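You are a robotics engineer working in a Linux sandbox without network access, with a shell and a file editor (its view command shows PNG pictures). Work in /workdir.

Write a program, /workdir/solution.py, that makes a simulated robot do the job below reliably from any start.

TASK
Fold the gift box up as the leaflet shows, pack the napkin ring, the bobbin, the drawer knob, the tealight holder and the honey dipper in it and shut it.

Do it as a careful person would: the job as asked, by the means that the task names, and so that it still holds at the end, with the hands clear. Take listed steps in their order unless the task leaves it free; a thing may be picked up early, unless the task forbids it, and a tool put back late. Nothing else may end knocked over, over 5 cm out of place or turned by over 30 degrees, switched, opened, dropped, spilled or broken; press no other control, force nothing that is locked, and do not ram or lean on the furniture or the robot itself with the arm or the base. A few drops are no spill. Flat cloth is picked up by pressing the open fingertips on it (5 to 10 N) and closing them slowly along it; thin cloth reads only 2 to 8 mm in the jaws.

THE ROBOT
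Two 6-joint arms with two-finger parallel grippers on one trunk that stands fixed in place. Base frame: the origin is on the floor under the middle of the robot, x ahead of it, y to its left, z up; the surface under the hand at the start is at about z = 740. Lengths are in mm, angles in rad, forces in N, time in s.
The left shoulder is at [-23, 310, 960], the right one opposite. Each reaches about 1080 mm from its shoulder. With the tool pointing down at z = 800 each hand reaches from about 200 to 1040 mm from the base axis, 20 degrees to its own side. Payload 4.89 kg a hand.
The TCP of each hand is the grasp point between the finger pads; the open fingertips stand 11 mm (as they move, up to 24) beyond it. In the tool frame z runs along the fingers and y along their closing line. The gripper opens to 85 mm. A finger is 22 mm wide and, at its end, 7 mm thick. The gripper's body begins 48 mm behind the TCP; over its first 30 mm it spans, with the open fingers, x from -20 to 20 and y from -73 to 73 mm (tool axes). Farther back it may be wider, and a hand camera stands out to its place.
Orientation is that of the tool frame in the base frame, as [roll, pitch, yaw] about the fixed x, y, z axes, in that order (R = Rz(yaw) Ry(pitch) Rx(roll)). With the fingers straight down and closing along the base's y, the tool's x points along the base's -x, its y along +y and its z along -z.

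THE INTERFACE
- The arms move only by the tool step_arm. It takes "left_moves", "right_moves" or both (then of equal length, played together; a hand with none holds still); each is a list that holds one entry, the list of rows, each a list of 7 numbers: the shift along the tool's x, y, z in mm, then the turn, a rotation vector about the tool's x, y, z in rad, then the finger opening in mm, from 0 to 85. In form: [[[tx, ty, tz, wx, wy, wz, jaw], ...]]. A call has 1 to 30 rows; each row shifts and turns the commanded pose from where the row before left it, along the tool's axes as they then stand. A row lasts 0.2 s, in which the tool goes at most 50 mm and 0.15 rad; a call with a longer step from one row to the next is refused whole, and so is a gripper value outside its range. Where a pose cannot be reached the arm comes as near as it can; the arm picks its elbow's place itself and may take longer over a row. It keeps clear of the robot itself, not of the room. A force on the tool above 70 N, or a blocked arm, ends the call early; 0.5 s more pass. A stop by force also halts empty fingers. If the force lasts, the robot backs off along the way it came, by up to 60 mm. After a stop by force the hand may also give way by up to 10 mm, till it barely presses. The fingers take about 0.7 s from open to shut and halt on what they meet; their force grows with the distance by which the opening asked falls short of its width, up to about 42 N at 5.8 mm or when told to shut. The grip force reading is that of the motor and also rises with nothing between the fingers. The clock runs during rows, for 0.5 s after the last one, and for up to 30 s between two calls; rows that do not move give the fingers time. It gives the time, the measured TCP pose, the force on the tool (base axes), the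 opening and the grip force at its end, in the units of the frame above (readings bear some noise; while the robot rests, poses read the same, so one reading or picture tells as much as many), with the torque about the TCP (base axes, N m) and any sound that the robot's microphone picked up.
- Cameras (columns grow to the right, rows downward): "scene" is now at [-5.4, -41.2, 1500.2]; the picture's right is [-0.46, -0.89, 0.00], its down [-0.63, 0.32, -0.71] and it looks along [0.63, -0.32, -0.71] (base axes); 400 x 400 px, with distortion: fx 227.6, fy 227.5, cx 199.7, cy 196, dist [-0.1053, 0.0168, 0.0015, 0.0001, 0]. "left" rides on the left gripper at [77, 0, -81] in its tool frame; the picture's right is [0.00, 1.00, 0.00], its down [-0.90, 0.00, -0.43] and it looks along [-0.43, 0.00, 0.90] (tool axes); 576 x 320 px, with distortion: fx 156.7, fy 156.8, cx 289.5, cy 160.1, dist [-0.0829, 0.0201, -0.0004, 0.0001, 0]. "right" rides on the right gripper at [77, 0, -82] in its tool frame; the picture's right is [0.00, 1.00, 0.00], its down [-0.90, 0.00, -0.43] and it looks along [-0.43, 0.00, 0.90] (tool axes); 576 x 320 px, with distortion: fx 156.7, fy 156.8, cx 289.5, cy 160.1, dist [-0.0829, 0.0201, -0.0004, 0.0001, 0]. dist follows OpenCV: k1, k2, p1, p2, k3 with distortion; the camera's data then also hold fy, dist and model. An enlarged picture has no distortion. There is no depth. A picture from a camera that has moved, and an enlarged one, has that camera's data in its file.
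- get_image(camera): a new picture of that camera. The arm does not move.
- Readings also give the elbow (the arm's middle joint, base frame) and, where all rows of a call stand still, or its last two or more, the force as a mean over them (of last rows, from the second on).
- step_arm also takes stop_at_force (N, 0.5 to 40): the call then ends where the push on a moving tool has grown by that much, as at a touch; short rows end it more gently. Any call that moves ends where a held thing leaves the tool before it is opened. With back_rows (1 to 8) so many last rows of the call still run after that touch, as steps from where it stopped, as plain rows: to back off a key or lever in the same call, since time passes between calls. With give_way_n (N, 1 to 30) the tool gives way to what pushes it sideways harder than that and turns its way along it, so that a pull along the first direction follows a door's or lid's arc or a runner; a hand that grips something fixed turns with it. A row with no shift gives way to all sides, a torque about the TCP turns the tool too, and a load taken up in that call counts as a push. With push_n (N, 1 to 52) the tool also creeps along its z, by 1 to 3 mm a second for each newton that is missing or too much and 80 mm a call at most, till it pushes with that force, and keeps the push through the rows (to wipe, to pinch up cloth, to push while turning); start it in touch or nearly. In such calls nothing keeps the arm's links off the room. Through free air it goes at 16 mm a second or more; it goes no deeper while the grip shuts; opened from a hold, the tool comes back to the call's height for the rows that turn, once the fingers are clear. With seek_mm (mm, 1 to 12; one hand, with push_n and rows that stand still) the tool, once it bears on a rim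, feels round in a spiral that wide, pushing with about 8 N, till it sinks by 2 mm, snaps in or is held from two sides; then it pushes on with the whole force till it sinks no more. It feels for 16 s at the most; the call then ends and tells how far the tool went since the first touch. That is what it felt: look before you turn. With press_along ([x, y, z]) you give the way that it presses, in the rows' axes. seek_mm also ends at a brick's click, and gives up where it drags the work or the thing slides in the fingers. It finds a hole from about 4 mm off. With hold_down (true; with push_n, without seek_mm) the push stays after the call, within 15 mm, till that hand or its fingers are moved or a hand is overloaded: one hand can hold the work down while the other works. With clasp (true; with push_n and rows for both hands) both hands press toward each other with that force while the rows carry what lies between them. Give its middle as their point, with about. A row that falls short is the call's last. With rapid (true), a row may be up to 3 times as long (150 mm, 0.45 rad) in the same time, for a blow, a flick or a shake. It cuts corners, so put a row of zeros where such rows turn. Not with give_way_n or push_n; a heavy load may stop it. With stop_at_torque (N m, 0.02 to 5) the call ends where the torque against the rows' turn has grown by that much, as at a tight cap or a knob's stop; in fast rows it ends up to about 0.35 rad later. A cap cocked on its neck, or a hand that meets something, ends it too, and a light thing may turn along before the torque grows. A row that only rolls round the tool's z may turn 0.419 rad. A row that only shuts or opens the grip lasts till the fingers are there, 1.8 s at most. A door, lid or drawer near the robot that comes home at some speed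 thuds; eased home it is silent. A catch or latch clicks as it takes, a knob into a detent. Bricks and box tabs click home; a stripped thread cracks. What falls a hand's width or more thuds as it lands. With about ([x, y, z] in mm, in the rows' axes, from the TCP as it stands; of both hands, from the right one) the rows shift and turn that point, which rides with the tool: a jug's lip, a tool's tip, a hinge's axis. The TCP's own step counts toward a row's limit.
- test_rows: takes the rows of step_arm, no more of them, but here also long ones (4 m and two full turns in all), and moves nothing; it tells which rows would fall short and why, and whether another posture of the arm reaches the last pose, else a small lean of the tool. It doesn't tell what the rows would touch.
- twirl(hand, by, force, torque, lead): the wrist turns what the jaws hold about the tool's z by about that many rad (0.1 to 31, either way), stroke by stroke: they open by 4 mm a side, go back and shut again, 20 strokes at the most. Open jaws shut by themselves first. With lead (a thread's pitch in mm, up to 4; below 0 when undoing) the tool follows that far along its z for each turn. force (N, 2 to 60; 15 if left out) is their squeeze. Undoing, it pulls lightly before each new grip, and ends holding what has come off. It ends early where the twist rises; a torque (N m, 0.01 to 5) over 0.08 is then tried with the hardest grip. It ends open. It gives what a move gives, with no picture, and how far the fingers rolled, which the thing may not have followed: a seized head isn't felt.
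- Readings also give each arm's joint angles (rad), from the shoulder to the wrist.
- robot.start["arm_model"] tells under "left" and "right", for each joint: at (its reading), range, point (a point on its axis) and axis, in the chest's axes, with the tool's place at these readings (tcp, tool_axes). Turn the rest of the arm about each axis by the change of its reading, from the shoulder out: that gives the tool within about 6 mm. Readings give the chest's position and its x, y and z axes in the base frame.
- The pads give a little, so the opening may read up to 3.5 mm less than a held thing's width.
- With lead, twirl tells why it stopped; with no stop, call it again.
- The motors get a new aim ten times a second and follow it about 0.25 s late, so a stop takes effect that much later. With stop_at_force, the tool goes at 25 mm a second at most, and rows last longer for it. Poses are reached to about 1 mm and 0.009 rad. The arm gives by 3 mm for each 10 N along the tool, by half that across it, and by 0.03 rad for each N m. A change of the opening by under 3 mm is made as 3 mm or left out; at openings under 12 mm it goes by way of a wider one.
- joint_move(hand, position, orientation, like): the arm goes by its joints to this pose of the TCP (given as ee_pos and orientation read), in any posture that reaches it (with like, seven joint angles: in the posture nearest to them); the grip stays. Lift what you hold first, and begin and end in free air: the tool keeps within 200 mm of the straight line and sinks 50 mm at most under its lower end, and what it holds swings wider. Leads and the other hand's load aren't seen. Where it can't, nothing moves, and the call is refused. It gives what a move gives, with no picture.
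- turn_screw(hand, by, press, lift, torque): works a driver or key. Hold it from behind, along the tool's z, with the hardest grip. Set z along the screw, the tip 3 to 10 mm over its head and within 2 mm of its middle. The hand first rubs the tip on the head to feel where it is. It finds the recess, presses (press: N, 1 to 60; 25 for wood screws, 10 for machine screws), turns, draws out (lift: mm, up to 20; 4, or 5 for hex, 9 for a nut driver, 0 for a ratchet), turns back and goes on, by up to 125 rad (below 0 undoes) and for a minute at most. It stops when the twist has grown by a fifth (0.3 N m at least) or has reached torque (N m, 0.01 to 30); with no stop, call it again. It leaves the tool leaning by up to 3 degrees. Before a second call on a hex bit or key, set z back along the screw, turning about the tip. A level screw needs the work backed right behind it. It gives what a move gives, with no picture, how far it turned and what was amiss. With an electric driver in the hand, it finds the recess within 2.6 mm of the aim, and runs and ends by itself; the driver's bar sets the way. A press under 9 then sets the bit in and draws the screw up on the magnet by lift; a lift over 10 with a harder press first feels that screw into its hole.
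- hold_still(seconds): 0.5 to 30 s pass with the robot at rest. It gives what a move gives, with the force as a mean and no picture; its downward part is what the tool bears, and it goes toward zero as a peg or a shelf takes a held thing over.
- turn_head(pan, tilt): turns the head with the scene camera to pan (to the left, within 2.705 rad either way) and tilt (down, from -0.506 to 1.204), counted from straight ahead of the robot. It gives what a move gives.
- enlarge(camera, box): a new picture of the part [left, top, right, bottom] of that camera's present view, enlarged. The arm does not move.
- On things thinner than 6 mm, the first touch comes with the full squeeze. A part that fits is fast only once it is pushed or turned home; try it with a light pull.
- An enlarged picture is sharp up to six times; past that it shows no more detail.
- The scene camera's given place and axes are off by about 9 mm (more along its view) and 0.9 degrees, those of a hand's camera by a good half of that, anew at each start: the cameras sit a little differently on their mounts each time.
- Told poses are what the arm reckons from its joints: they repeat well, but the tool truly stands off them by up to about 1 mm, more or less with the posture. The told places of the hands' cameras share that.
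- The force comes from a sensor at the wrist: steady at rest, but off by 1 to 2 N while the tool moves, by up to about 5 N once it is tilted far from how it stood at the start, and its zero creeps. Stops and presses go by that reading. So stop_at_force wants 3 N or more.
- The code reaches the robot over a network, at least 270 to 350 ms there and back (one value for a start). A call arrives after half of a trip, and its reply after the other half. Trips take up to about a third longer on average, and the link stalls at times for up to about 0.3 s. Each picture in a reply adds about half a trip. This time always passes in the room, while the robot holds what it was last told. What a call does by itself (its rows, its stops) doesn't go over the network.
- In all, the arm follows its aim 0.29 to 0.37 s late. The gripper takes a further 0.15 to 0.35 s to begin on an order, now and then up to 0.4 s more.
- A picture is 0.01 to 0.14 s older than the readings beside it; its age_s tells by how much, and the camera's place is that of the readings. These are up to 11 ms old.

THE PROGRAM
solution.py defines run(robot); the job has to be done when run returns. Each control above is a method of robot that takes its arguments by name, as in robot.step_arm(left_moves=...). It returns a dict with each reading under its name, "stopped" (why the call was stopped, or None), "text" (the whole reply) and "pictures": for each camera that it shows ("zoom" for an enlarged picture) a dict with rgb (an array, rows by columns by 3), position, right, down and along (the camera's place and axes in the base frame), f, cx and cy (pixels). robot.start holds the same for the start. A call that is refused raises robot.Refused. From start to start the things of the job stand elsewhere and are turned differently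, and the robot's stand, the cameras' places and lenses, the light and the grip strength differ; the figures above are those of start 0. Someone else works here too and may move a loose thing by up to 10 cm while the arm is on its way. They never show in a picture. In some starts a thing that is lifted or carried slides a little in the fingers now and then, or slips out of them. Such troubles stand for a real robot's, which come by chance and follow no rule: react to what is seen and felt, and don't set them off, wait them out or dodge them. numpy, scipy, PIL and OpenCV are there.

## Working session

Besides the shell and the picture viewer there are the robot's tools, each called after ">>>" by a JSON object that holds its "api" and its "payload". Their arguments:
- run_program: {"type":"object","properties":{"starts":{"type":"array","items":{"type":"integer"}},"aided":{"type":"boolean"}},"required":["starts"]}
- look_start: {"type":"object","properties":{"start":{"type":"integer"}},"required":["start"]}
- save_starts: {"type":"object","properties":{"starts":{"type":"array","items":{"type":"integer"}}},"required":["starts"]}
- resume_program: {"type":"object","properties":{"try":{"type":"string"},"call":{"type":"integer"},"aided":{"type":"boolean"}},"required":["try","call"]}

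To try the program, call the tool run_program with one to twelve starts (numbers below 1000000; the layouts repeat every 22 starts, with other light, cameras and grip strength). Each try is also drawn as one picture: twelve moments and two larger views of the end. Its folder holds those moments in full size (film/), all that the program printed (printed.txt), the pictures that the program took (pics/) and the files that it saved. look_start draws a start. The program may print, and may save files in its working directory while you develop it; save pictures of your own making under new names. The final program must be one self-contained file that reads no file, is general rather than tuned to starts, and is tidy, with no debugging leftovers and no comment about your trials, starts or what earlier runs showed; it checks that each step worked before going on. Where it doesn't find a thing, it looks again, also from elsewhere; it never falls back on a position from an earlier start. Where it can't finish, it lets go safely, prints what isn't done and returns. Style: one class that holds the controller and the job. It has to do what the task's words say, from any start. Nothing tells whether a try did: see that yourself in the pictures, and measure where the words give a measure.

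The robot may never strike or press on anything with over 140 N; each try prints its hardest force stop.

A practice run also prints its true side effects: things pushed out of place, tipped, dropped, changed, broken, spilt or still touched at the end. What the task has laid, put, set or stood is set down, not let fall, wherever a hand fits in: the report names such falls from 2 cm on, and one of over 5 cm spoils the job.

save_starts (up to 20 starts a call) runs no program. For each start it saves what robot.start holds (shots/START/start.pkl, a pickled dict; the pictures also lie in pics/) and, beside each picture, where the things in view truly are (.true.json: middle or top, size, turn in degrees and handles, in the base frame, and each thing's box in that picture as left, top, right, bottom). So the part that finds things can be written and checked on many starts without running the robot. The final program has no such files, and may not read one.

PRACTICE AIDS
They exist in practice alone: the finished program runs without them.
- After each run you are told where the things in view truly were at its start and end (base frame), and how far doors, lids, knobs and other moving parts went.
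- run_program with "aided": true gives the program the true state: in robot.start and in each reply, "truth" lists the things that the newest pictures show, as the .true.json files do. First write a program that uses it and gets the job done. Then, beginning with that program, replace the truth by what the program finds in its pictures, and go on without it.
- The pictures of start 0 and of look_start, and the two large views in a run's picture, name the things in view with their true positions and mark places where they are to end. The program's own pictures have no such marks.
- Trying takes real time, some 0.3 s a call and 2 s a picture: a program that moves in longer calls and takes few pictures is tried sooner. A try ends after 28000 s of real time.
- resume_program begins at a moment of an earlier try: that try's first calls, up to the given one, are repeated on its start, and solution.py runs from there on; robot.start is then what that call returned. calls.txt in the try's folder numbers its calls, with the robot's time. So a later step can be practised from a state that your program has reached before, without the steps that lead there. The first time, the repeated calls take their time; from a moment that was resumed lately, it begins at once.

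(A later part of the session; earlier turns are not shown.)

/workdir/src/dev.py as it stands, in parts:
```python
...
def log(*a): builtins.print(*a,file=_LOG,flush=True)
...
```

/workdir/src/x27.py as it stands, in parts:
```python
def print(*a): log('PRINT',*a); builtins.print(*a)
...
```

```bash
cd /workdir; sed -n '/^== front wall  #154/,/^== front wall  #212/p' runs/079_start35/log.txt | grep -vE 'TRAVELOFF|ADRIFT' | sed -E 's/  +/ /g; s/stops so far.*//' | cut -c1-190; echo; sed -n '/^== front wall/,/^nipped/p' runs/079_start25/log.txt | grep -vE 'TRAVELOFF|ADRIFT' | sed -E 's/  +/ /g' | cut -c1-170
```

```text
== front wall #154 t=403 cpu=21
plan right 0 spot [ 0. 75.] az 60 tilt 35 room 24 cpu 2.2
 fit [156, 157] ok [(181, 201), (92, 118)] [1. 1. 0.1] d[0.6 0.2] -0.2 | LBE 94(87)
held #159 418.2 hold36 R [ -0.5 -219.5 100.4] F [0 0 0] j0 d[0.4 0.6] -0.1 
floor -2.6 #161 422.9 hold42 R [ -0.3 -220.4 23.9] F [0 0 2] j0 d[0.9 0.7] -0.1 
push #163 426.2 hold42 R [ 0.2 -211.5 24.4] F [ 1 -22 2] j0 d[1.1 1. ] -0.1 
t45 #164 428.5 hold41 R [ 0.4 -196.6 57.8] F [ -1 -14 9] j0 d[1.5 1.7] -0.3 WT=14 IW=34
rest #165 430.5 hold42 R [ 0.4 -217.4 26.6] F [-1 0 0] j0 d[1.4 1.6] -0.4 WT=1 IW=17
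up #166 436.3 hold41 R [ 0.6 -115.1 113.1] F [-1 -2 1] j0 d[1.9 1.6] -0.5 RS=82 FW=72 WT=9 IW=30 LFE=86 RFE=86
over #167 440.5 hold40 R [ 0.8 -74.2 80.8] F [-3 -3 9] j0 d[1.9 1.4] -0.4 FW=91 WT=21 IW=69 LFE=96 RFE=97
back #168 441.7 hold41 R [ 0.8 -74.4 80.8] F [-3 -1 10] j0 d[1.9 1.4] -0.5 
stopped #169 444.5 hold43 R [ 1.1 -75.7 76.6] F [-2 -1 8] j0 d[1.9 1.6] -0.5 FW=89 WT=24 IW=88 LFE=90 RFE=90
back #170 445.9 hold44 R [ 1. -77.8 77.4] F [-1 0 9] j0 d[1.9 1.4] -0.5 FW=86
stopped #171 448.7 hold43 R [ 1.5 -76.4 73.8] F [-1 0 7] j0 d[1.9 1.5] -0.5 RS=84 IW=100
back #172 450.2 hold43 R [ 0.4 -73.3 75.2] F [ 1 -1 4] j0 d[1.9 1.4] -0.5 WT=22 IW=92
down #173 452.9 hold43 R [ 0.6 -72.9 63.7] F [-3 9 19] j0 d[1.9 1.4] -0.4 FW=89 WT=30 IW=113 tab [33. 17.2]
off #175 461.1 hold43 R [ 0.2 -163.6 137.2] F [-1 0 0] j0 d[2. 1.] -0.5 RS=87 FW=50 WT=19 IW=68 LFE=85
on #176 468.1 hold44 R [ 0.6 -94.6 72.2] F [ 0 -2 2] j55 d[2.3 1. ] -0.5 FW=86 LFE=89
rolled #177 471.9 hold43 R [ 0.6 -87. 44. ] F [-2 0 4] j30 d[2.2 0.9] -0.5 FW=90 WT=32 IW=119 tab [26.9 12.3]
nipped #179 478.5 hold43 R [ 0.7 -94.1 45.2] F [-1 -3 6] j15 d[2.2 1.1] -0.6 WT=57 IW=122 tab [6.5 4.2]
rock -4 #180 480.9 hold43 R [ 0.8 -96.3 45.3] F [0 2 4] j10 d[2.4 1. ] -0.7 tab [6.2 4.1]
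rock -19 #181 483.3 hold42 R [ 0.8 -93.8 45.7] F [0 1 4] j16 d[2.6 0.7] -0.5 WT=60 IW=120 tab [6.3 3.9]
rock -4 #182 485.8 hold42 R [ 0.8 -96.2 46.3] F [-1 3 3] j10 d[2.6 0.7] -0.5 tab [6.3 4. ]
rock -19 #183 488.3 hold43 R [ 0.8 -93.8 46.8] F [0 2 6] j16 d[2.6 0.7] -0.5 tab [6.2 3.9]
rock -4 #184 490.9 hold43 R [ 1.1 -96.4 46.7] F [-3 2 14] j10 d[2.6 0.7] -0.5 tab [6.4 4. ]
rock -19 #185 493.2 hold42 R [ 1. -93.8 46.1] F [-2 1 14] j16 d[2.6 0.7] -0.5 tab [6.3 3.8]
rock -4 #186 495.4 hold43 R [ 1. -96.4 45.9] F [ 1 2 13] j10 d[2.6 0.7] -0.5 tab [6.3 4. ]
rock -19 #187 497.7 hold43 R [ 0.9 -93.8 45.6] F [ 2 1 13] j16 d[2.6 0.7] -0.5 tab [6.3 3.8]
 fit [191] ok [(414, 420)] [1.5 1.5 0.1] d[0.5 0.6] 0.0 FW 45(52)+-1.8 | LBE 94(87) WT 57(27) IW 50(73) LFE 75(86) RFE 76(86)
 fit [191] ok [(412, 420)] [1.5 1.5 0.1] d[0.5 0.5] 0.0 FW 45(52)+-1.9 | LBE 94(87) WT 57(27) IW 50(73) LFE 75(86) RFE 76(86)
NOT YET #191 511.2 L [ 44.8 -0.2 217.6] F [0 0 1] j85 d[0.5 0.5] 0.0 
== front wall #191 t=511 cpu=23
plan right 0 spot [ 0. 50.] az 60 tilt 25 room 24 cpu 1.4
 fit [193, 194] ok [(207, 233), (312, 322)] [1.1 1. 0.1] d[ 0.1 -0.8] -0.2 | LBE 94(87) FW 45(52) WT 57(27) IW 50(73) LFE 75(86) RFE 76(86)
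held #196 525.4 hold38 R [ -0.2 -128.8 115.3] F [ 0 -1 1] j85 d[0.6 0.4] -0.0 
on #197 530.0 hold41 R [ -0.6 -95.2 75.6] F [ 0 -3 3] j55 d[0.9 0.4] -0.1 FW=87 LFE=89 RFE=89
rolled #198 533.9 hold40 R [ -0.4 -87.3 46.2] F [-2 -1 2] j32 d[0.9 0.5] -0.1 FW=89 WT=46 IW=103 tab [29.5 12.8]
nipped #200 539.5 hold41 R [ -0.1 -94.4 47.9] F [ 0 -4 4] j14 d[0.9 0.5] -0.1 FW=91 WT=57 IW=122 tab [6.3 4.2]
rock -4 #201 541.3 hold41 R [ -0.4 -96.5 48.6] F [0 1 3] j10 d[0.9 0.4] -0.1 tab [6.3 4.1]
rock -19 #202 543.1 hold41 R [ -0.1 -93.9 49.3] F [0 2 4] j15 d[0.9 0.4] -0.1 WT=60 IW=120 tab [6.3 3.9]
rock -4 #203 545.6 hold40 R [ -0.2 -97. 50.4] F [0 2 5] j10 d[1.2 0.3] -0.2 tab [6.3 4. ]
rock -19 #204 547.4 hold40 R [ 0. -93.7 50.7] F [-1 2 7] j15 d[1.3 0.4] -0.3 tab [6.3 3.9]
rock -4 #205 549.4 hold42 R [ -0.1 -96.8 51.1] F [-4 2 14] j10 d[1.5 0.2] -0.4 tab [6.3 4. ]
rock -19 #206 551.7 hold43 R [ 0.1 -93.6 50.5] F [-2 4 14] j15 d[1.6 0.2] -0.3 tab [6.3 3.9]
rock -4 #207 554.0 hold43 R [ 0.3 -97. 50.5] F [ 1 2 14] j10 d[1.8 0.2] -0.4 tab [6.3 4. ]
rock -19 #208 556.2 hold42 R [ 0.2 -93.9 49.7] F [-1 3 12] j15 d[1.8 0.2] -0.4 tab [6.3 3.9]
 fit [212] ok [(409, 417)] [1.5 1.5 0.1] d[0.5 0.2] 0.1 FW 44(52)+-2.0 | LBE 94(87) WT 57(27) IW 50(71) LFE 75(86) RFE 76(86)
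 fit [212] ok [(409, 418)] [1.5 1.5 0.1] d[0.5 0.1] 0.1 FW 44(52)+-1.9 | LBE 94(87) WT 57(27) IW 50(71) LFE 75(86) RFE 76(86)
NOT YET #212 570.7 L [ 46.1 0.3 217.6] F [0 0 1] j85 d[0.5 0.1] 0.1 RFE=86
== front wall #212 t=571 cpu=25

== front wall #143 t=381 cpu=20
plan right 0 spot [ 0. 75.] az 40 tilt 25 room 21 cpu 2.1
 fit [145, 146] ok [(196, 219), (99, 122)] [1. 1. 0.1] d[ 0.2 -0.2] 0.1 | LBE 93(86)
held #148 396.0 hold40 R [ -1.6 -221.4 99.1] F [ 0 1 -1] j0 d[ 0. -1.4] -0.0 
floor -3.0 #150 400.8 hold43 R [ 0.4 -221.1 23.5] F [0 2 1] j0 d[ 0.3 -1.6] -0.2 
push #152 404.0 hold43 R [ -0.1 -214.3 23.5] F [ 1 -23 1] j0 d[ 0.8 -1.3] -0.3 
t45 #153 406.2 hold43 R [ 0.1 -200.1 58.5] F [ -1 -17 11] j0 d[ 0.7 -0.6] -0.1 WT=14 IW=33
rest #154 408.2 hold43 R [ -0.2 -219.8 26.3] F [0 0 0] j0 d[ 1. -0.9] -0.2 WT=1 IW=12
up #155 414.1 hold42 R [ 0.3 -118.4 112.8] F [ 1 -1 0] j0 d[ 1.3 -0.8] -0.4 LS=82 LFE=86 FW=74 WT=9 IW=24 RFE=86
over #156 418.2 hold42 R [ 0.4 -75.2 78. ] F [-3 1 5] j0 d[ 1.5 -0.9] -0.3 LS=84 LFE=96 FW=90 WT=56 IW=34 RFE=96
back #157 419.5 hold42 R [ 0.4 -75.9 77.9] F [-2 0 5] j0 d[ 1.6 -0.8] -0.2 
down #158 422.1 hold42 R [ 1.1 -77.7 59.8] F [ 1 7 10] j0 d[ 1.7 -1.1] -0.3 LS=90 LFE=90 WT=98 IW=54 RFE=90 tab [29.3 5.9]
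off #160 430.3 hold42 R [ -0.1 -164.8 139.8] F [ 0 1 -1] j0 d[ 1.9 -1.5] -0.5 LFE=87 FW=50 WT=56 IW=30
on #161 437.3 hold41 R [ 0.4 -96.3 74.4] F [ 0 -2 -1] j56 d[ 1.9 -1.4] -0.5 LFE=90 FW=88
rolled #162 441.1 hold42 R [ 0.8 -88.5 47. ] F [0 1 4] j32 d[ 2. -1.3] -0.4 FW=90 WT=97 IW=47 tab [35.3 8.8]
nipped #164 446.3 hold41 R [ 0.8 -92.5 46.7] F [-2 5 4] j25 d[ 1.8 -1.7] -0.6 WT=91 IW=69 tab [23.6 3.6]
```

```bash
cd /workdir; python3 - <<'E'
import glob,re
for r in sorted(glob.glob('runs/07[4789]*')):
    L=open(r+'/log.txt').read()
    if '== front wall' not in L: continue
    L=L[L.index('== front wall'):].split('\n')[1:]; st={'WT':0,'IW':0}; o=[]; seen=set()
    for l in L:
        if l.startswith('=='): break
        if l.startswith('  '): continue
        for k,v in re.findall(r'(WT|IW)=(-?\d+)',l): st[k]=int(v)
        t=l.split()[0] if l else ''
        if t in('rest','up','over','down','off','rolled','nipped') and t not in seen:
            seen.add(t); f=re.search(r'F \[([^\]]*)\]',l)[1].split()
            o.append('%s %d/%d'%(t[:3],st['WT'],st['IW'])+(' F%s,%s'%(f[1],f[2]) if t in('over','down') else ''))
    print(r[5:].replace('_start',':'),' | '.join(o))
E
```

```text
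074:1 res 4/13 | up 8/18 | ove 46/27 F-6,10 | dow 60/23 F0,5 | off 33/14 | rol 30/100 | nip 26/115
074:10 res 5/10 | up 9/14 | ove 49/22 F-8,10 | dow 63/19 F-2,3 | off 35/11 | rol 17/108 | nip 17/135
074:12 res 3/11 | up 7/16 | ove 54/28 F-7,10 | dow 98/58 F11,15 | off 56/33 | rol 96/50 | nip 70/110
074:2 res 3/11 | up 8/15 | ove 55/26 F-7,10 | dow 98/58 F11,16 | off 56/33 | rol 97/51 | nip 70/110
074:4 
074:8 res 0/11 | up 6/17 | ove 53/29 F-4,6 | dow 98/34 F7,20 | off 57/21 | rol 98/45 | nip 70/110
077:0 res 1/10 | up 11/22 | ove 58/31 F1,5 | dow 98/57 F7,11 | off 56/32 | rol 97/50 | nip 69/111
077:10 res 4/11 | up 10/18 | ove 61/28 F-1,6 | dow 98/61 F9,11 | off 56/33 | rol 96/51 | nip 70/110
077:12 res 4/10 | up 12/17 | ove 63/26 F-1,8 | dow 98/59 F11,14 | off 56/33 | rol 96/51 | nip 69/111
077:3 res 0/12 | up 9/24 | ove 56/33 F0,5 | dow 98/49 F6,14 | off 56/29 | rol 97/49 | nip 94/66
077:4 res 1/11 | up 10/20 | ove 60/30 F0,7 | dow 98/60 F7,10 | off 56/33 | rol 96/50 | nip 73/96
077:8 res 0/11 | up 9/23 | ove 57/32 F1,5 | dow 98/46 F7,15 | off 56/28 | rol 97/49 | nip 70/110
078:0 res 1/12 | up 9/22 | ove 54/35 F1,5 | dow 98/52 F6,12 | off 56/30 | rol 97/48 | nip 70/110
078:1 res 3/12 | up 10/20 | ove 55/34 F0,8 | dow 98/59 F11,14 | off 56/33 | rol 97/52 | nip 80/84
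078:10 res 4/10 | up 11/18 | ove 62/27 F0,7 | dow 98/60 F10,14 | off 56/33 | rol 97/51 | nip 69/111
078:12 res 2/11 | up 9/20 | ove 58/30 F-1,4 | dow 98/48 F6,12 | off 56/28 | rol 97/46 | nip 70/110
078:4 res 1/11 | up 10/21 | ove 59/30 F1,8 | dow 98/59 F8,12 | off 56/33 | rol 96/50 | nip 70/102
078:8 res 1/12 | up 10/23 | ove 55/34 F1,4 | dow 98/44 F6,14 | off 56/26 | rol 97/48 | nip 69/111
079:24 res 2/11 | up 11/21 | ove 59/30 F1,4 | dow 98/50 F6,12 | off 56/28 | rol 97/48 | nip 70/110
079:25 res 1/12 | up 9/24 | ove 56/34 F1,5 | dow 98/54 F7,10 | off 56/30 | rol 97/47 | nip 91/69
079:27 res 3/10 | up 11/19 | ove 61/28 F0,6 | dow 98/61 F8,10 | off 56/33 | rol 96/50 | nip 70/110
079:28 res 2/12 | up 9/20 | ove 59/30 F1,6 | dow 98/58 F7,8 | off 56/32 | rol 96/49 | nip 76/92
079:29 res 2/12 | up 10/21 | ove 57/32 F0,4 | dow 98/52 F7,11 | off 56/29 | rol 97/47 | nip 76/90
079:31 res 2/10 | up 11/22 | ove 59/30 F1,4 | dow 98/57 F7,10 | off 56/32 | rol 96/48 | nip 73/96
079:33 res 2/10 | up 11/20 | ove 60/29 F1,6 | dow 98/56 F7,11 | off 56/32 | rol 96/49 | nip 69/111
079:35 res 1/17 | up 9/30 | ove 21/69 F-3,9 | dow 30/113 F9,19 | off 19/68 | rol 32/119 | nip 57/122
079:36 res 2/10 | up 11/21 | ove 60/28 F0,5 | dow 98/45 F5,14 | off 56/26 | rol 97/46 | nip 70/110
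079:37 res 2/11 | up 10/19 | ove 60/29 F0,5 | dow 98/58 F7,8 | off 56/32 | rol 96/48 | nip 75/93
```

```bash
cd /workdir; python3 - <<'E'
import glob,re
for r in sorted(glob.glob('runs/07[789]*')):
    L=open(r+'/log.txt').read()
    if '== front wall' not in L: continue
    L=L[L.index('== front wall'):].split('\n')[1:]; o=[]
    for l in L:
        if l.startswith(('up','==')): break
        if l.startswith(('push','t45','rest')):
            m=re.search(r'[RL] \[([^\]]*)\] F \[([^\]]*)\].*d\[([^\]]*)\]',l); p=m[1].split(); f=m[2].split(); d=float(m[3].split()[1])
            o.append('%s y%.1f z%s F%s,%s %s'%(l[:3],float(p[1])-d,p[2],f[1],f[2],' '.join(re.findall(r'(?:FW|WT|IW)=\S+',l))) if l[0]!='r' else ' '.join(re.findall(r'(?:FW|WT|IW)=\S+',l)))
    print(r[5:].replace('_start',':'),' | '.join(o))
E
grep -h -A1 "^t45" runs/079_start{25,35,31}/log.txt | grep -E 't45|rest' | sed -E 's/.*F (\[[^]]*\]).*d\[[^]]*\] \S+/\1/' | tr '\n' ';'
```

```text
077:0 pus y-213.2 z23. F-19,3  | t45 y-200.0 z57.4 F-15,9 IW=30 WT=15 | IW=10 WT=1
077:10 pus y-212.7 z26.4 F-21,0  | t45 y-198.9 z60.7 F-13,6 WT=17 IW=29 | WT=4 IW=11
077:12 pus y-212.6 z24.9 F-20,0  | t45 y-199.0 z60.1 F-13,7 WT=18 IW=28 | WT=4 IW=10
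077:3 pus y-212.5 z23.3 F-22,1  | t45 y-199.1 z57.9 F-18,11 WT=14 IW=32 | WT=0 IW=12
077:4 pus y-212.9 z24.8 F-20,4  | t45 y-199.6 z59.4 F-17,11 WT=15 IW=30 | WT=1 IW=11
077:8 pus y-211.8 z23.1 F-23,1  | t45 y-199.3 z57.2 F-18,10 WT=14 IW=31 | WT=0 IW=11
078:0 pus y-212.6 z23.2 F-21,3  | t45 y-199.0 z57.9 F-18,12 IW=32 WT=14 | IW=12 WT=1
078:1 pus y-212.2 z26.1 F-21,1  | t45 y-197.8 z61.4 F-12,7 WT=16 IW=31 | WT=3 IW=12
078:10 pus y-212.7 z26.3 F-21,0  | t45 y-198.6 z61.4 F-15,8 WT=18 IW=28 | WT=4 IW=10
078:12 pus y-212.4 z23.9 F-22,1  | t45 y-199.0 z58.7 F-17,9 WT=15 IW=30 | WT=2 IW=11
078:4 pus y-212.5 z24.9 F-20,4  | t45 y-198.7 z60. F-16,10 WT=15 IW=31 | WT=1 IW=11
078:8 pus y-211.7 z23.2 F-22,1  | t45 y-198.6 z57.8 F-16,10 WT=14 IW=32 | WT=1 IW=12
079:24 pus y-212.9 z24. F-21,1  | t45 y-199.6 z58.6 F-16,10 WT=16 IW=30 | WT=2 IW=11
079:25 pus y-213.0 z23.5 F-23,1  | t45 y-199.5 z58.5 F-17,11 WT=14 IW=33 | WT=1 IW=12
079:27 pus y-212.7 z24.9 F-21,1  | t45 y-199.6 z59.3 F-14,7 WT=17 IW=29 | WT=3 IW=10
079:28 pus y-213.1 z24.5 F-19,3  | t45 y-199.9 z59.4 F-16,10 WT=15 IW=31 | WT=2 IW=12
079:29 pus y-212.3 z24.2 F-22,0  | t45 y-199.4 z58.7 F-16,10 WT=15 IW=31 | WT=2 IW=12
079:31 pus y-213.1 z23.9 F-21,2  | t45 y-199.8 z58.5 F-16,9 WT=15 IW=30 | WT=2 IW=10
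079:33 pus y-212.2 z24.8 F-22,2  | t45 y-199.5 z58.9 F-16,9 WT=16 IW=29 | WT=2 IW=10
079:35 pus y-212.5 z24.4 F-22,2  | t45 y-198.3 z57.8 F-14,9 WT=14 IW=34 | WT=1 IW=17
079:36 pus y-212.7 z23.4 F-20,1  | t45 y-199.6 z57.7 F-16,9 WT=16 IW=29 | WT=2 IW=10
079:37 pus y-212.9 z24.2 F-21,4  | t45 y-199.3 z59. F-15,9 IW=30 WT=16 | IW=11 WT=2
[18  5  8] RS=42;[0 0 0] RS=17;[ -1 -17  11] WT=14 IW=33;[0 0 0] WT=1 IW=12;[22  2 10] tilt27 RW=42;[-1  0  0] tilt27 RW=18 tab [7.5 0.8];[ 3 22 13] tilt27 flap=42;[0 0 0] tilt27 flap=17;[19  5  9] RS=41;[0 0 1] RS=16;[ -1 -14   9] WT=14 IW=34;[-1  0  0] WT=1 IW=17;[17  6  7] RS=42;[0 0 1] RS=17;[ -1 -16   9] WT=15 IW=30;[ 0  0 -1] WT=2 IW=10;[20  9  9] tilt27 RW=42;[0 1 1] tilt27 RW=17 tab [7.4 0.7];[ 1 10  6] tilt27 flap=54;[0 1 1] tilt27 flap=24;
```

```bash
cd /workdir/src; wc -l *.py; cat go.sh; cat a_head.py
```

```text
   316 a_head.py
   247 a_see.py
   328 b_motion.py
   216 c_eyes.py
   284 c_fold.py
   287 d_move.py
    73 dev.py
    91 e_job.py
     4 ed.py
    28 mock.py
     6 x25.py
    25 x26.py
    18 x27.py
  1923 total
#!/bin/bash
# go.sh xfile [run,run.. label] [until]: builds solution.py; with runs+label it resumes from that mark
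cd /workdir/src
python3 - "$@" <<'PY'
import sys,re,zlib,base64
a=sys.argv[1:]+[None]*4
x,runs,label,until=a[:4]
o='FROM=None;UNTIL=%r\n'%(until or None)
if runs and runs!='-':
    o='FROM=%r;UNTIL=%r;BLOBS=[]\n'%(label,until or None)
    for run in runs.split(','):
        run,*at=run.split('#')
        m=[l for l in open('/workdir/runs/%s/log.txt'%run) if l.startswith('== ') and ('  #%s '%at[0] in l if at else l.startswith('== %s  '%label))][-1]
        n=int(re.search(r'#(\d+)',m)[1]); t=int(re.search(r't=(\d+)',m)[1])
        o+='BLOBS.append((%d,%d,%r,%r))\n'%(t,n,m[3:].split('  ')[0],base64.b64encode(zlib.compress(open('/workdir/runs/%s/s%03d.pkl'%(run,n),'rb').read())))
        print('resume',run,'call',n,'t',t)
open('/tmp/opt.py','w').write(o)
PY
./mk.sh /tmp/opt.py $1
"""Folds a mailer box from its flat blank, packs five wooden things in it and shuts it.

Lengths are in mm. The box's frame has its origin under the middle of the base, x toward the right
side (away from the robot), y toward the lid and z up. A pose is (TCP, tool axes, opening).
"""
import functools
import itertools
import re

import cv2
import numpy as np
from scipy.optimize import linear_sum_assignment
from scipy.spatial.transform import Rotation

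HANDS = ("left", "right")
OTHER = {"left": "right", "right": "left"}
SIDE = {"left": -1, "right": 1}
X, Y, UP = np.eye(3)
JOINT_LOW = np.array([-2.967, -1.658, 0.035, -1.152, 0.3, -3.054])
JOINT_HIGH = np.array([2.967, 1.955, 2.862, 4.765, 2.85, 3.054])
TIP = 23.8      # from the TCP to the end of the shut fingers
CARD = 3.0
TABLE = 740.0
CAMERA, SIGHT = np.array([77, 0, -81]), np.array([-0.1, 0, 0.995])    # a hand's camera and the middle of its clear view
FRAMING = {"left": [60, 0, 516, 253], "right": [60, 0, 516, 253], "scene": [20, 20, 380, 380]}
# The views of the flat blank for each hand: where along it, from how far, which way, and the way of the picture's width.
SURVEY = ((90, 400, (0, 0, -1), (0, 1, 0)), (-120, 330, (0, 0, -1), (0, -1, 0)), (100, 230, (0.5, 0, -1), (0, -1, 0)))


def mirrored(outline):
    return [(-x, y) for x, y in outline]


def symmetric(half):
    return half + mirrored(half)[::-1]


# The blank: for each panel its parent, a point of its crease, the way it lies from there, and its outline.
FRONT_EAR = [(100.2, -98), (100.2, -158.3), (132.6, -158.3), (142.7, -139), (142.7, -98)]
BACK_EAR = [(100.2, 98), (100.2, 154), (132.6, 154), (142.7, 134.5), (142.7, 98)]
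WALL = [(96.5, -98), (144.6, -98), (144.6, 98), (96.5, 98)]
WING = [(92, 156), (107, 162.5), (121, 177), (132.2, 199.5), (132.2, 321.5), (92, 336.5)]
PANELS = {
    "base": (None, (0, 101.7), (0, -1), symmetric([(96.5, -101.7), (96.5, 101.7)])),
    "right side": ("base", (96.5, 0), (1, 0), WALL),
    "left side": ("base", (-96.5, 0), (-1, 0), mirrored(WALL)),
    "right front ear": ("right side", (120, -98), (0, -1), FRONT_EAR),
    "left front ear": ("left side", (-120, -98), (0, -1), mirrored(FRONT_EAR)),
    "right back ear": ("right side", (120, 98), (0, 1), BACK_EAR),
    "left back ear": ("left side", (-120, 98), (0, 1), mirrored(BACK_EAR)),
    "front wall": ("base", (0, -101.7), (0, -1), symmetric([(96.5, -101.7), (96.5, -149.5)])),
    "wall top": ("front wall", (0, -149.5), (0, -1), symmetric([(93.5, -149.5), (93.5, -156.2)])),
    "inner wall": ("wall top", (0, -156.2), (0, -1), symmetric([(93.5, -156.2), (91.4, -202.8)])),
    "back wall": ("base", (0, 101.7), (0, 1), symmetric([(96.5, 101.7), (96.5, 149.6)])),
    "lid": ("back wall", (0, 149.6), (0, 1), symmetric([(92, 149.6), (92, 342.6)])),
    "right lid wing": ("lid", (92, 250), (1, 0), WING),
    "left lid wing": ("lid", (-92, 250), (-1, 0), mirrored(WING)),
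    "lid flap": ("lid", (0, 342.6), (0, 1), symmetric([(87, 342.6), (76.5, 383)])),
}
# The folds in their order: how far each is bent, for how many seconds, and the least angle at which it has to come to rest.
FOLDS = {"right side": (176, 10, 82), "left side": (176, 10, 82), "right front ear": (145, 0, 55), "left front ear": (145, 0, 55),
         "right back ear": (162, 0, 55), "left back ear": (162, 0, 55), "front wall": (140, 4, 82), "back wall": (94, 3, 27),
         "right lid wing": (180, 1, 90), "lid flap": (135, 0, 52), "left lid wing": (180, 1, 90)}
# The things to pack, in that order: length, width, brightness and warmth of colour, and the place for each in the box.
THINGS = {"honey dipper": (123, 23, 310, 0.19), "tealight holder": (55, 55, 350, 0.18), "napkin ring": (44, 44, 235, 0.26),
          "bobbin": (33, 33, 450, 0.11), "drawer knob": (34, 34, 215, 0.12)}
SLOTS = {"honey dipper": (0, 64), "tealight holder": (-42, 10), "napkin ring": (42, 12), "bobbin": (-28, -46), "drawer knob": (36, -44)}
# Pivots along the blank, each with the point of its right edge to push on while that is flat and once it is raised.
SWINGS = {286: ((142.7, -120), (102, -75)), 360: ((144.6, -60), (102, -60)), -100: ((132.2, 300), (97, 300))}
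# Where the holding hand may press, by the part of the box.
BASE_SPOTS = list(itertools.product((-50, -20, 20, 50), (-70, -25, 25, 70)))
REAR_SPOTS = list(itertools.product((-40, 0, 40), (20, 50, 75)))
FRONT_SPOTS = list(itertools.product((-40, 0, 40), (-45, -15)))
LID_SPOTS = list(itertools.product((-50, -20, 20, 50), (185, 225, 265, 305)))


class Trouble(Exception):
    """A step could not be done."""


class Astray(Trouble):
    """The box does not seem to be where it was."""


def unit(v):
    v = np.asarray(v, float)
    return v / np.linalg.norm(v, axis=-1, keepdims=True)


def sin(degrees):
    return np.sin(np.radians(degrees))


def cos(degrees):
    return np.cos(np.radians(degrees))


def level(heading):
    return np.array([cos(heading), sin(heading), 0])


def heading_of(v):
    return np.degrees(np.arctan2(v[1], v[0]))


def wrapped(degrees):
    return (degrees + 180) % 360 - 180


def turn(axis, degrees):
    return Rotation.from_rotvec(np.asarray(axis, float) * np.radians(degrees)).as_matrix()


def tool_axes(z, x=None, y=None):
    """Tool axes with the fingers along z, and x or y as near as can be to the one given."""
    z = unit(z)
    x = unit(np.cross(y, z)) if x is None else unit(x - z * (x @ z))
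    return np.column_stack([x, np.cross(z, x), z])


def leaning(heading, tilt, spin=0):
    """Tool axes for a hand that leans toward a heading; at spin 0 its camera is on top."""
    toward = level(heading)
    return tool_axes(-cos(tilt) * UP - sin(tilt) * toward, x=sin(tilt) * UP - cos(tilt) * toward) @ turn(UP, spin)


def tip_length(jaw):
    return np.interp(jaw, [0, 20, 40, 60, 72, 85], [TIP, 24.1, 22.7, 18.9, 15.5, 10.8])


def touching(point, axes, way=-UP):
    """The pose in which the shut fingers' foremost edge, seen along way, is at the point."""
    corner = axes @ (np.clip(5 * way @ axes, -1, 1) * [11, 7, 0] + [0, 0, TIP])
    return point - corner, axes, 0


def contact(pose):
    """Where shut fingers in this pose touch a level face."""
    return 2 * pose[0] - touching(pose[0], pose[1])[0]


def shifted(pose, shift):
    return (pose[0] + shift, *pose[1:])


def hover(pose, height=75):
    """The pose lifted until the fingertips are that high over the table."""
    place, axes, jaw = pose
    tip = place[2] + tip_length(jaw) * axes[2, 2] - 11 * abs(axes[2, 0]) - (7 + jaw / 2) * abs(axes[2, 1])
    return shifted(pose, max(0, height - tip) * UP)


def with_lid(pose, angle):
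    """A pose over the flat lid, moved along with the point under it as the lid rises by that angle."""
    return shifted(pose, max(0, contact(pose)[1] - 101.7) * (sin(angle) * UP + (cos(angle) - 1) * Y))


def crease_of(name, folds=None, along=0):
    """A point of a panel's crease, the way the panel lies when unfolded and the way it folds to."""
    parent, point, way, _ = PANELS[name]
    rotation, shift = panel_frames(folds or {})[parent]
    point = np.array([*point + along * np.abs(way[::-1]), CARD / 2])
    return rotation @ point + shift, rotation @ [*way, 0], rotation @ UP


def pushing(crease, radius, angles, axes):
    """Poses in which shut fingers bear on a panel's outer face as it stands at these angles."""
    point, out, up = crease
    normals = [cos(a) * up - sin(a) * out for a in angles]
    return [touching(point + radius * (cos(a) * out + sin(a) * up) - CARD / 2 * normal, axes, normal)
            for a, normal in zip(angles, normals)]


def beside(crease, axes, far, high):
    """The pose of upright shut fingers whose inner lower edge is so far out from a crease and so high."""
    return crease[0] + crease[1] * (far + 11) + UP * (high + TIP), axes, 0


def astride(crease, way, far, high, lean, jaw):
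    """The pose in which the outer fingertip is so far out from the front wall's crease and so high."""
    point, out, _ = crease
    across, along = UP * sin(lean) - out * cos(lean), -out * sin(lean) - UP * cos(lean)
    return point + out * far + UP * high + across * jaw / 2 - along * tip_length(jaw), tool_axes(along, y=way * across), jaw


def nipping(crease, way, inside, high, lean):
    """The pose in which the outer finger holds the front wall upright and the inner fingertip is at that place."""
    jaw = (inside + 1) / cos(lean) if lean > 0 else (inside + 1) * cos(lean) + (high - 48.5) * sin(lean)
    return astride(crease, way, jaw * cos(lean) - inside, high - jaw * sin(lean), lean, jaw)


def rolled(crease, way, angle):
    """The nipping pose in which the inner wall is rolled over by that angle."""
    inside, high = 6.7 + 36 * sin(angle) - 1.5 * cos(angle), 48.5 + 36 * cos(angle) + 1.5 * sin(angle)
    return nipping(crease, way, inside, high, np.interp(angle, [70, 150], [40, -10]))


def between(start, poses, step):
    """The poses with others between them, so that no row is longer than step."""
    path = []
    for pose in poses:
        twist = Rotation.from_matrix(start[1].T @ pose[1]).as_rotvec()
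        rows = max(1, int(np.ceil(max(np.linalg.norm(pose[0] - start[0]) / step, np.linalg.norm(twist) / 0.14))))
        for k in np.arange(1, rows + 1) / rows:
            path.append((start[0] + k * (pose[0] - start[0]), start[1] @ Rotation.from_rotvec(k * twist).as_matrix(), pose[2]))
        start = pose
    return path


def panel_frames(folds):
    """For each panel the turn and shift that take it from the flat blank to its place in the box's frame."""
    frames = {None: (np.eye(3), np.zeros(3))}
    for name, (parent, crease, way, _) in PANELS.items():
        rotation, shift = frames[parent]
        own = turn([way[1], -way[0], 0], folds.get(name, 0))
        crease = np.array([*crease, CARD / 2])
        frames[name] = rotation @ own, shift + rotation @ (crease - own @ crease)
    return frames


def outline_of(name, frames, height=CARD / 2):
    rotation, shift = frames[name]
    return np.array([(x, y, height) for x, y in PANELS[name][3]]) @ rotation.T + shift


def shoulder(hand):
    return np.array([60.0, -420.0 * SIDE[hand], 960.0])


def joints_for(hand, poses):
    """Joint angles with the elbow up for each pose; NaN where it is out of reach."""
    side = SIDE[hand]
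    place, axes = np.array([p[0] for p in poses]), np.array([p[1] for p in poses])
    along = axes[:, :, 2]
    wrist = place - 242 * along - shoulder(hand)
    with np.errstate(invalid="ignore"):
        pan = np.arctan2(wrist[:, 1], wrist[:, 0]) - np.arcsin(134 * side / np.hypot(wrist[:, 0], wrist[:, 1]))
        out = np.outer(np.cos(pan), X) + np.outer(np.sin(pan), Y)
        across = np.cross(UP, out)
        link = unit(np.cross(along, across))
        far, high = ((wrist - 100 * link) * out).sum(1), (wrist - 100 * link)[:, 2]
        elbow = np.arccos((far ** 2 + high ** 2 - 425 ** 2 - 392 ** 2) / (2 * 425 * 392))
    lift = np.arctan2(far, high) - np.arctan2(392 * np.sin(elbow), 425 + 392 * np.cos(elbow))
    pitch = (lift + elbow + np.arctan2(link[:, 2], (link * out).sum(1)) + 1.3) % (2 * np.pi) - 1.3
    yaw = np.arccos(np.clip(side * (along * across).sum(1), -1, 1))
    roll = side * np.arctan2((link * axes[:, :, 1]).sum(1), -(link * axes[:, :, 0]).sum(1))
    return np.column_stack([side * pan, lift, elbow, pitch, yaw, roll])


RADII = np.array([60, 50, 55, 38, 40, 40, 40, 40, 27, 24, 19, 16, 16, 11, 11], float)
SLACK = np.repeat([10, -8], [5, 10])    # added to the radii against a moving panel, which may swing wider than planned
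FINGERS = 13    # where the fingers begin among an arm's capsules


def arm_shape(hand, q, jaw=0):
    """TCP, tool axes and the ends of the capsules that enclose the arm, for each row of joint angles."""
    side, q = SIDE[hand], np.atleast_2d(q)[:, :, None]
    out = np.cos(side * q[:, 0]) * X + np.sin(side * q[:, 0]) * Y
    across = side * np.cross(UP, out)
    upper, fore = (np.sin(a) * out + np.cos(a) * UP for a in (q[:, 1], q[:, 1] + q[:, 2]))
    pitch = q[:, 3] - q[:, 1] - q[:, 2]
    link = np.cos(pitch) * out + np.sin(pitch) * UP
    z = np.cos(q[:, 4]) * across + np.sin(q[:, 4]) * (np.sin(pitch) * out - np.cos(pitch) * UP)
    x = side * np.cross(link, z) * np.sin(q[:, 5]) - link * np.cos(q[:, 5])
    y = np.cross(z, x)
    root = shoulder(hand) + 138 * across
    elbow = root - 131 * across + 425 * upper
    first = elbow + 392 * fore
    second = first + 127 * across
    wrist = second + 100 * link
    tcp = wrist + 242 * z
    half, tip = np.reshape(jaw, (-1, 1)) / 2, np.reshape(tip_length(jaw), (-1, 1))

    def at(a, b, c):
        return tcp + a * x + b * y + c * z
    ends = [(root - 100 * across, root + 20 * across), (root, root + 400 * upper),
            (elbow + 20 * across, elbow + 140 * across), (elbow, first), (first - 20 * across, second),
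            (second - 10 * link, wrist + 10 * link), (wrist - 20 * z, wrist + 100 * z),
            (at(0, 0, -142), at(0, 0, -88)), (at(45, 0, -108), at(81, 0, -99)),
            (at(-38, -12, -106), at(-38, 12, -106)), (at(0, -47, -66), at(0, 47, -66))]
    ends += [(at(0, k * (half + 14), tip - 47), at(0, k * (48 + half / 4), -62)) for k in (-1, 1)]
    ends += [(at(0, k * (half + 1), tip - 10), at(0, k * (half + 6), tip - 40)) for k in (-1, 1)]
    return tcp, np.stack([x, y, z], -1), np.array(ends).transpose(2, 0, 1, 3)


def gaps(ends, radii, others, other_radii):
    """Least gap between two sets of capsules, (..., n, 2, 3) and (..., m, 2, 3)."""
    a, b = ends[..., :, None, :, :], others[..., None, :, :, :]
    u, v, w = a[..., 1, :] - a[..., 0, :], b[..., 1, :] - b[..., 0, :], a[..., 0, :] - b[..., 0, :]
    uu, vv, uv, uw, vw = (np.einsum("...i,...i", p, q) for p, q in ((u, u), (v, v), (u, v), (u, w), (v, w)))
    s = np.clip((uv * vw - uw * vv) / (uu * vv - uv * uv + 1e-3), 0, 1)
    t = np.clip((uv * s + vw) / (vv + 1e-6), 0, 1)
    s = np.clip((uv * t - uw) / (uu + 1e-6), 0, 1)
    apart = np.linalg.norm(w + u * s[..., None] - v * t[..., None], axis=-1)
    return (apart - radii[:, None] - other_radii).min((-1, -2))




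def joint_course(hand, stops):
    """Joint angles, row by row, through joint-space stops, easing in and out of each leg."""
    rows = []
    for a, b in zip(stops, stops[1:]):
        tcp, axes, _ = arm_shape(hand, np.linspace(a, b, 9))
        twist = Rotation.from_matrix(axes[:-1].transpose(0, 2, 1) @ axes[1:]).magnitude().max()
        span = 8 * max(np.linalg.norm(np.diff(tcp, axis=0), axis=1).max() / 100, twist / 0.42)
        count = int(np.ceil(max(1.25 * span, np.sqrt(4 * span), 1)))
        speed = np.minimum(1, 5 * np.minimum(np.arange(count) + 0.5, np.arange(count)[::-1] + 0.5) / count)
        rows += list(a + np.outer(np.cumsum(speed) / speed.sum(), b - a))
    return np.array(rows)


LOOKING = [leaning(*angles) for angles in itertools.product(range(0, 360, 30), (0, 15, 30, 45, 60), range(0, 360, 45))]
HOLDING = [leaning(*angles) for angles in itertools.product(range(0, 360, 20), (25, 35, 45), (0, 35, -35, 90, -90, 180))]
```

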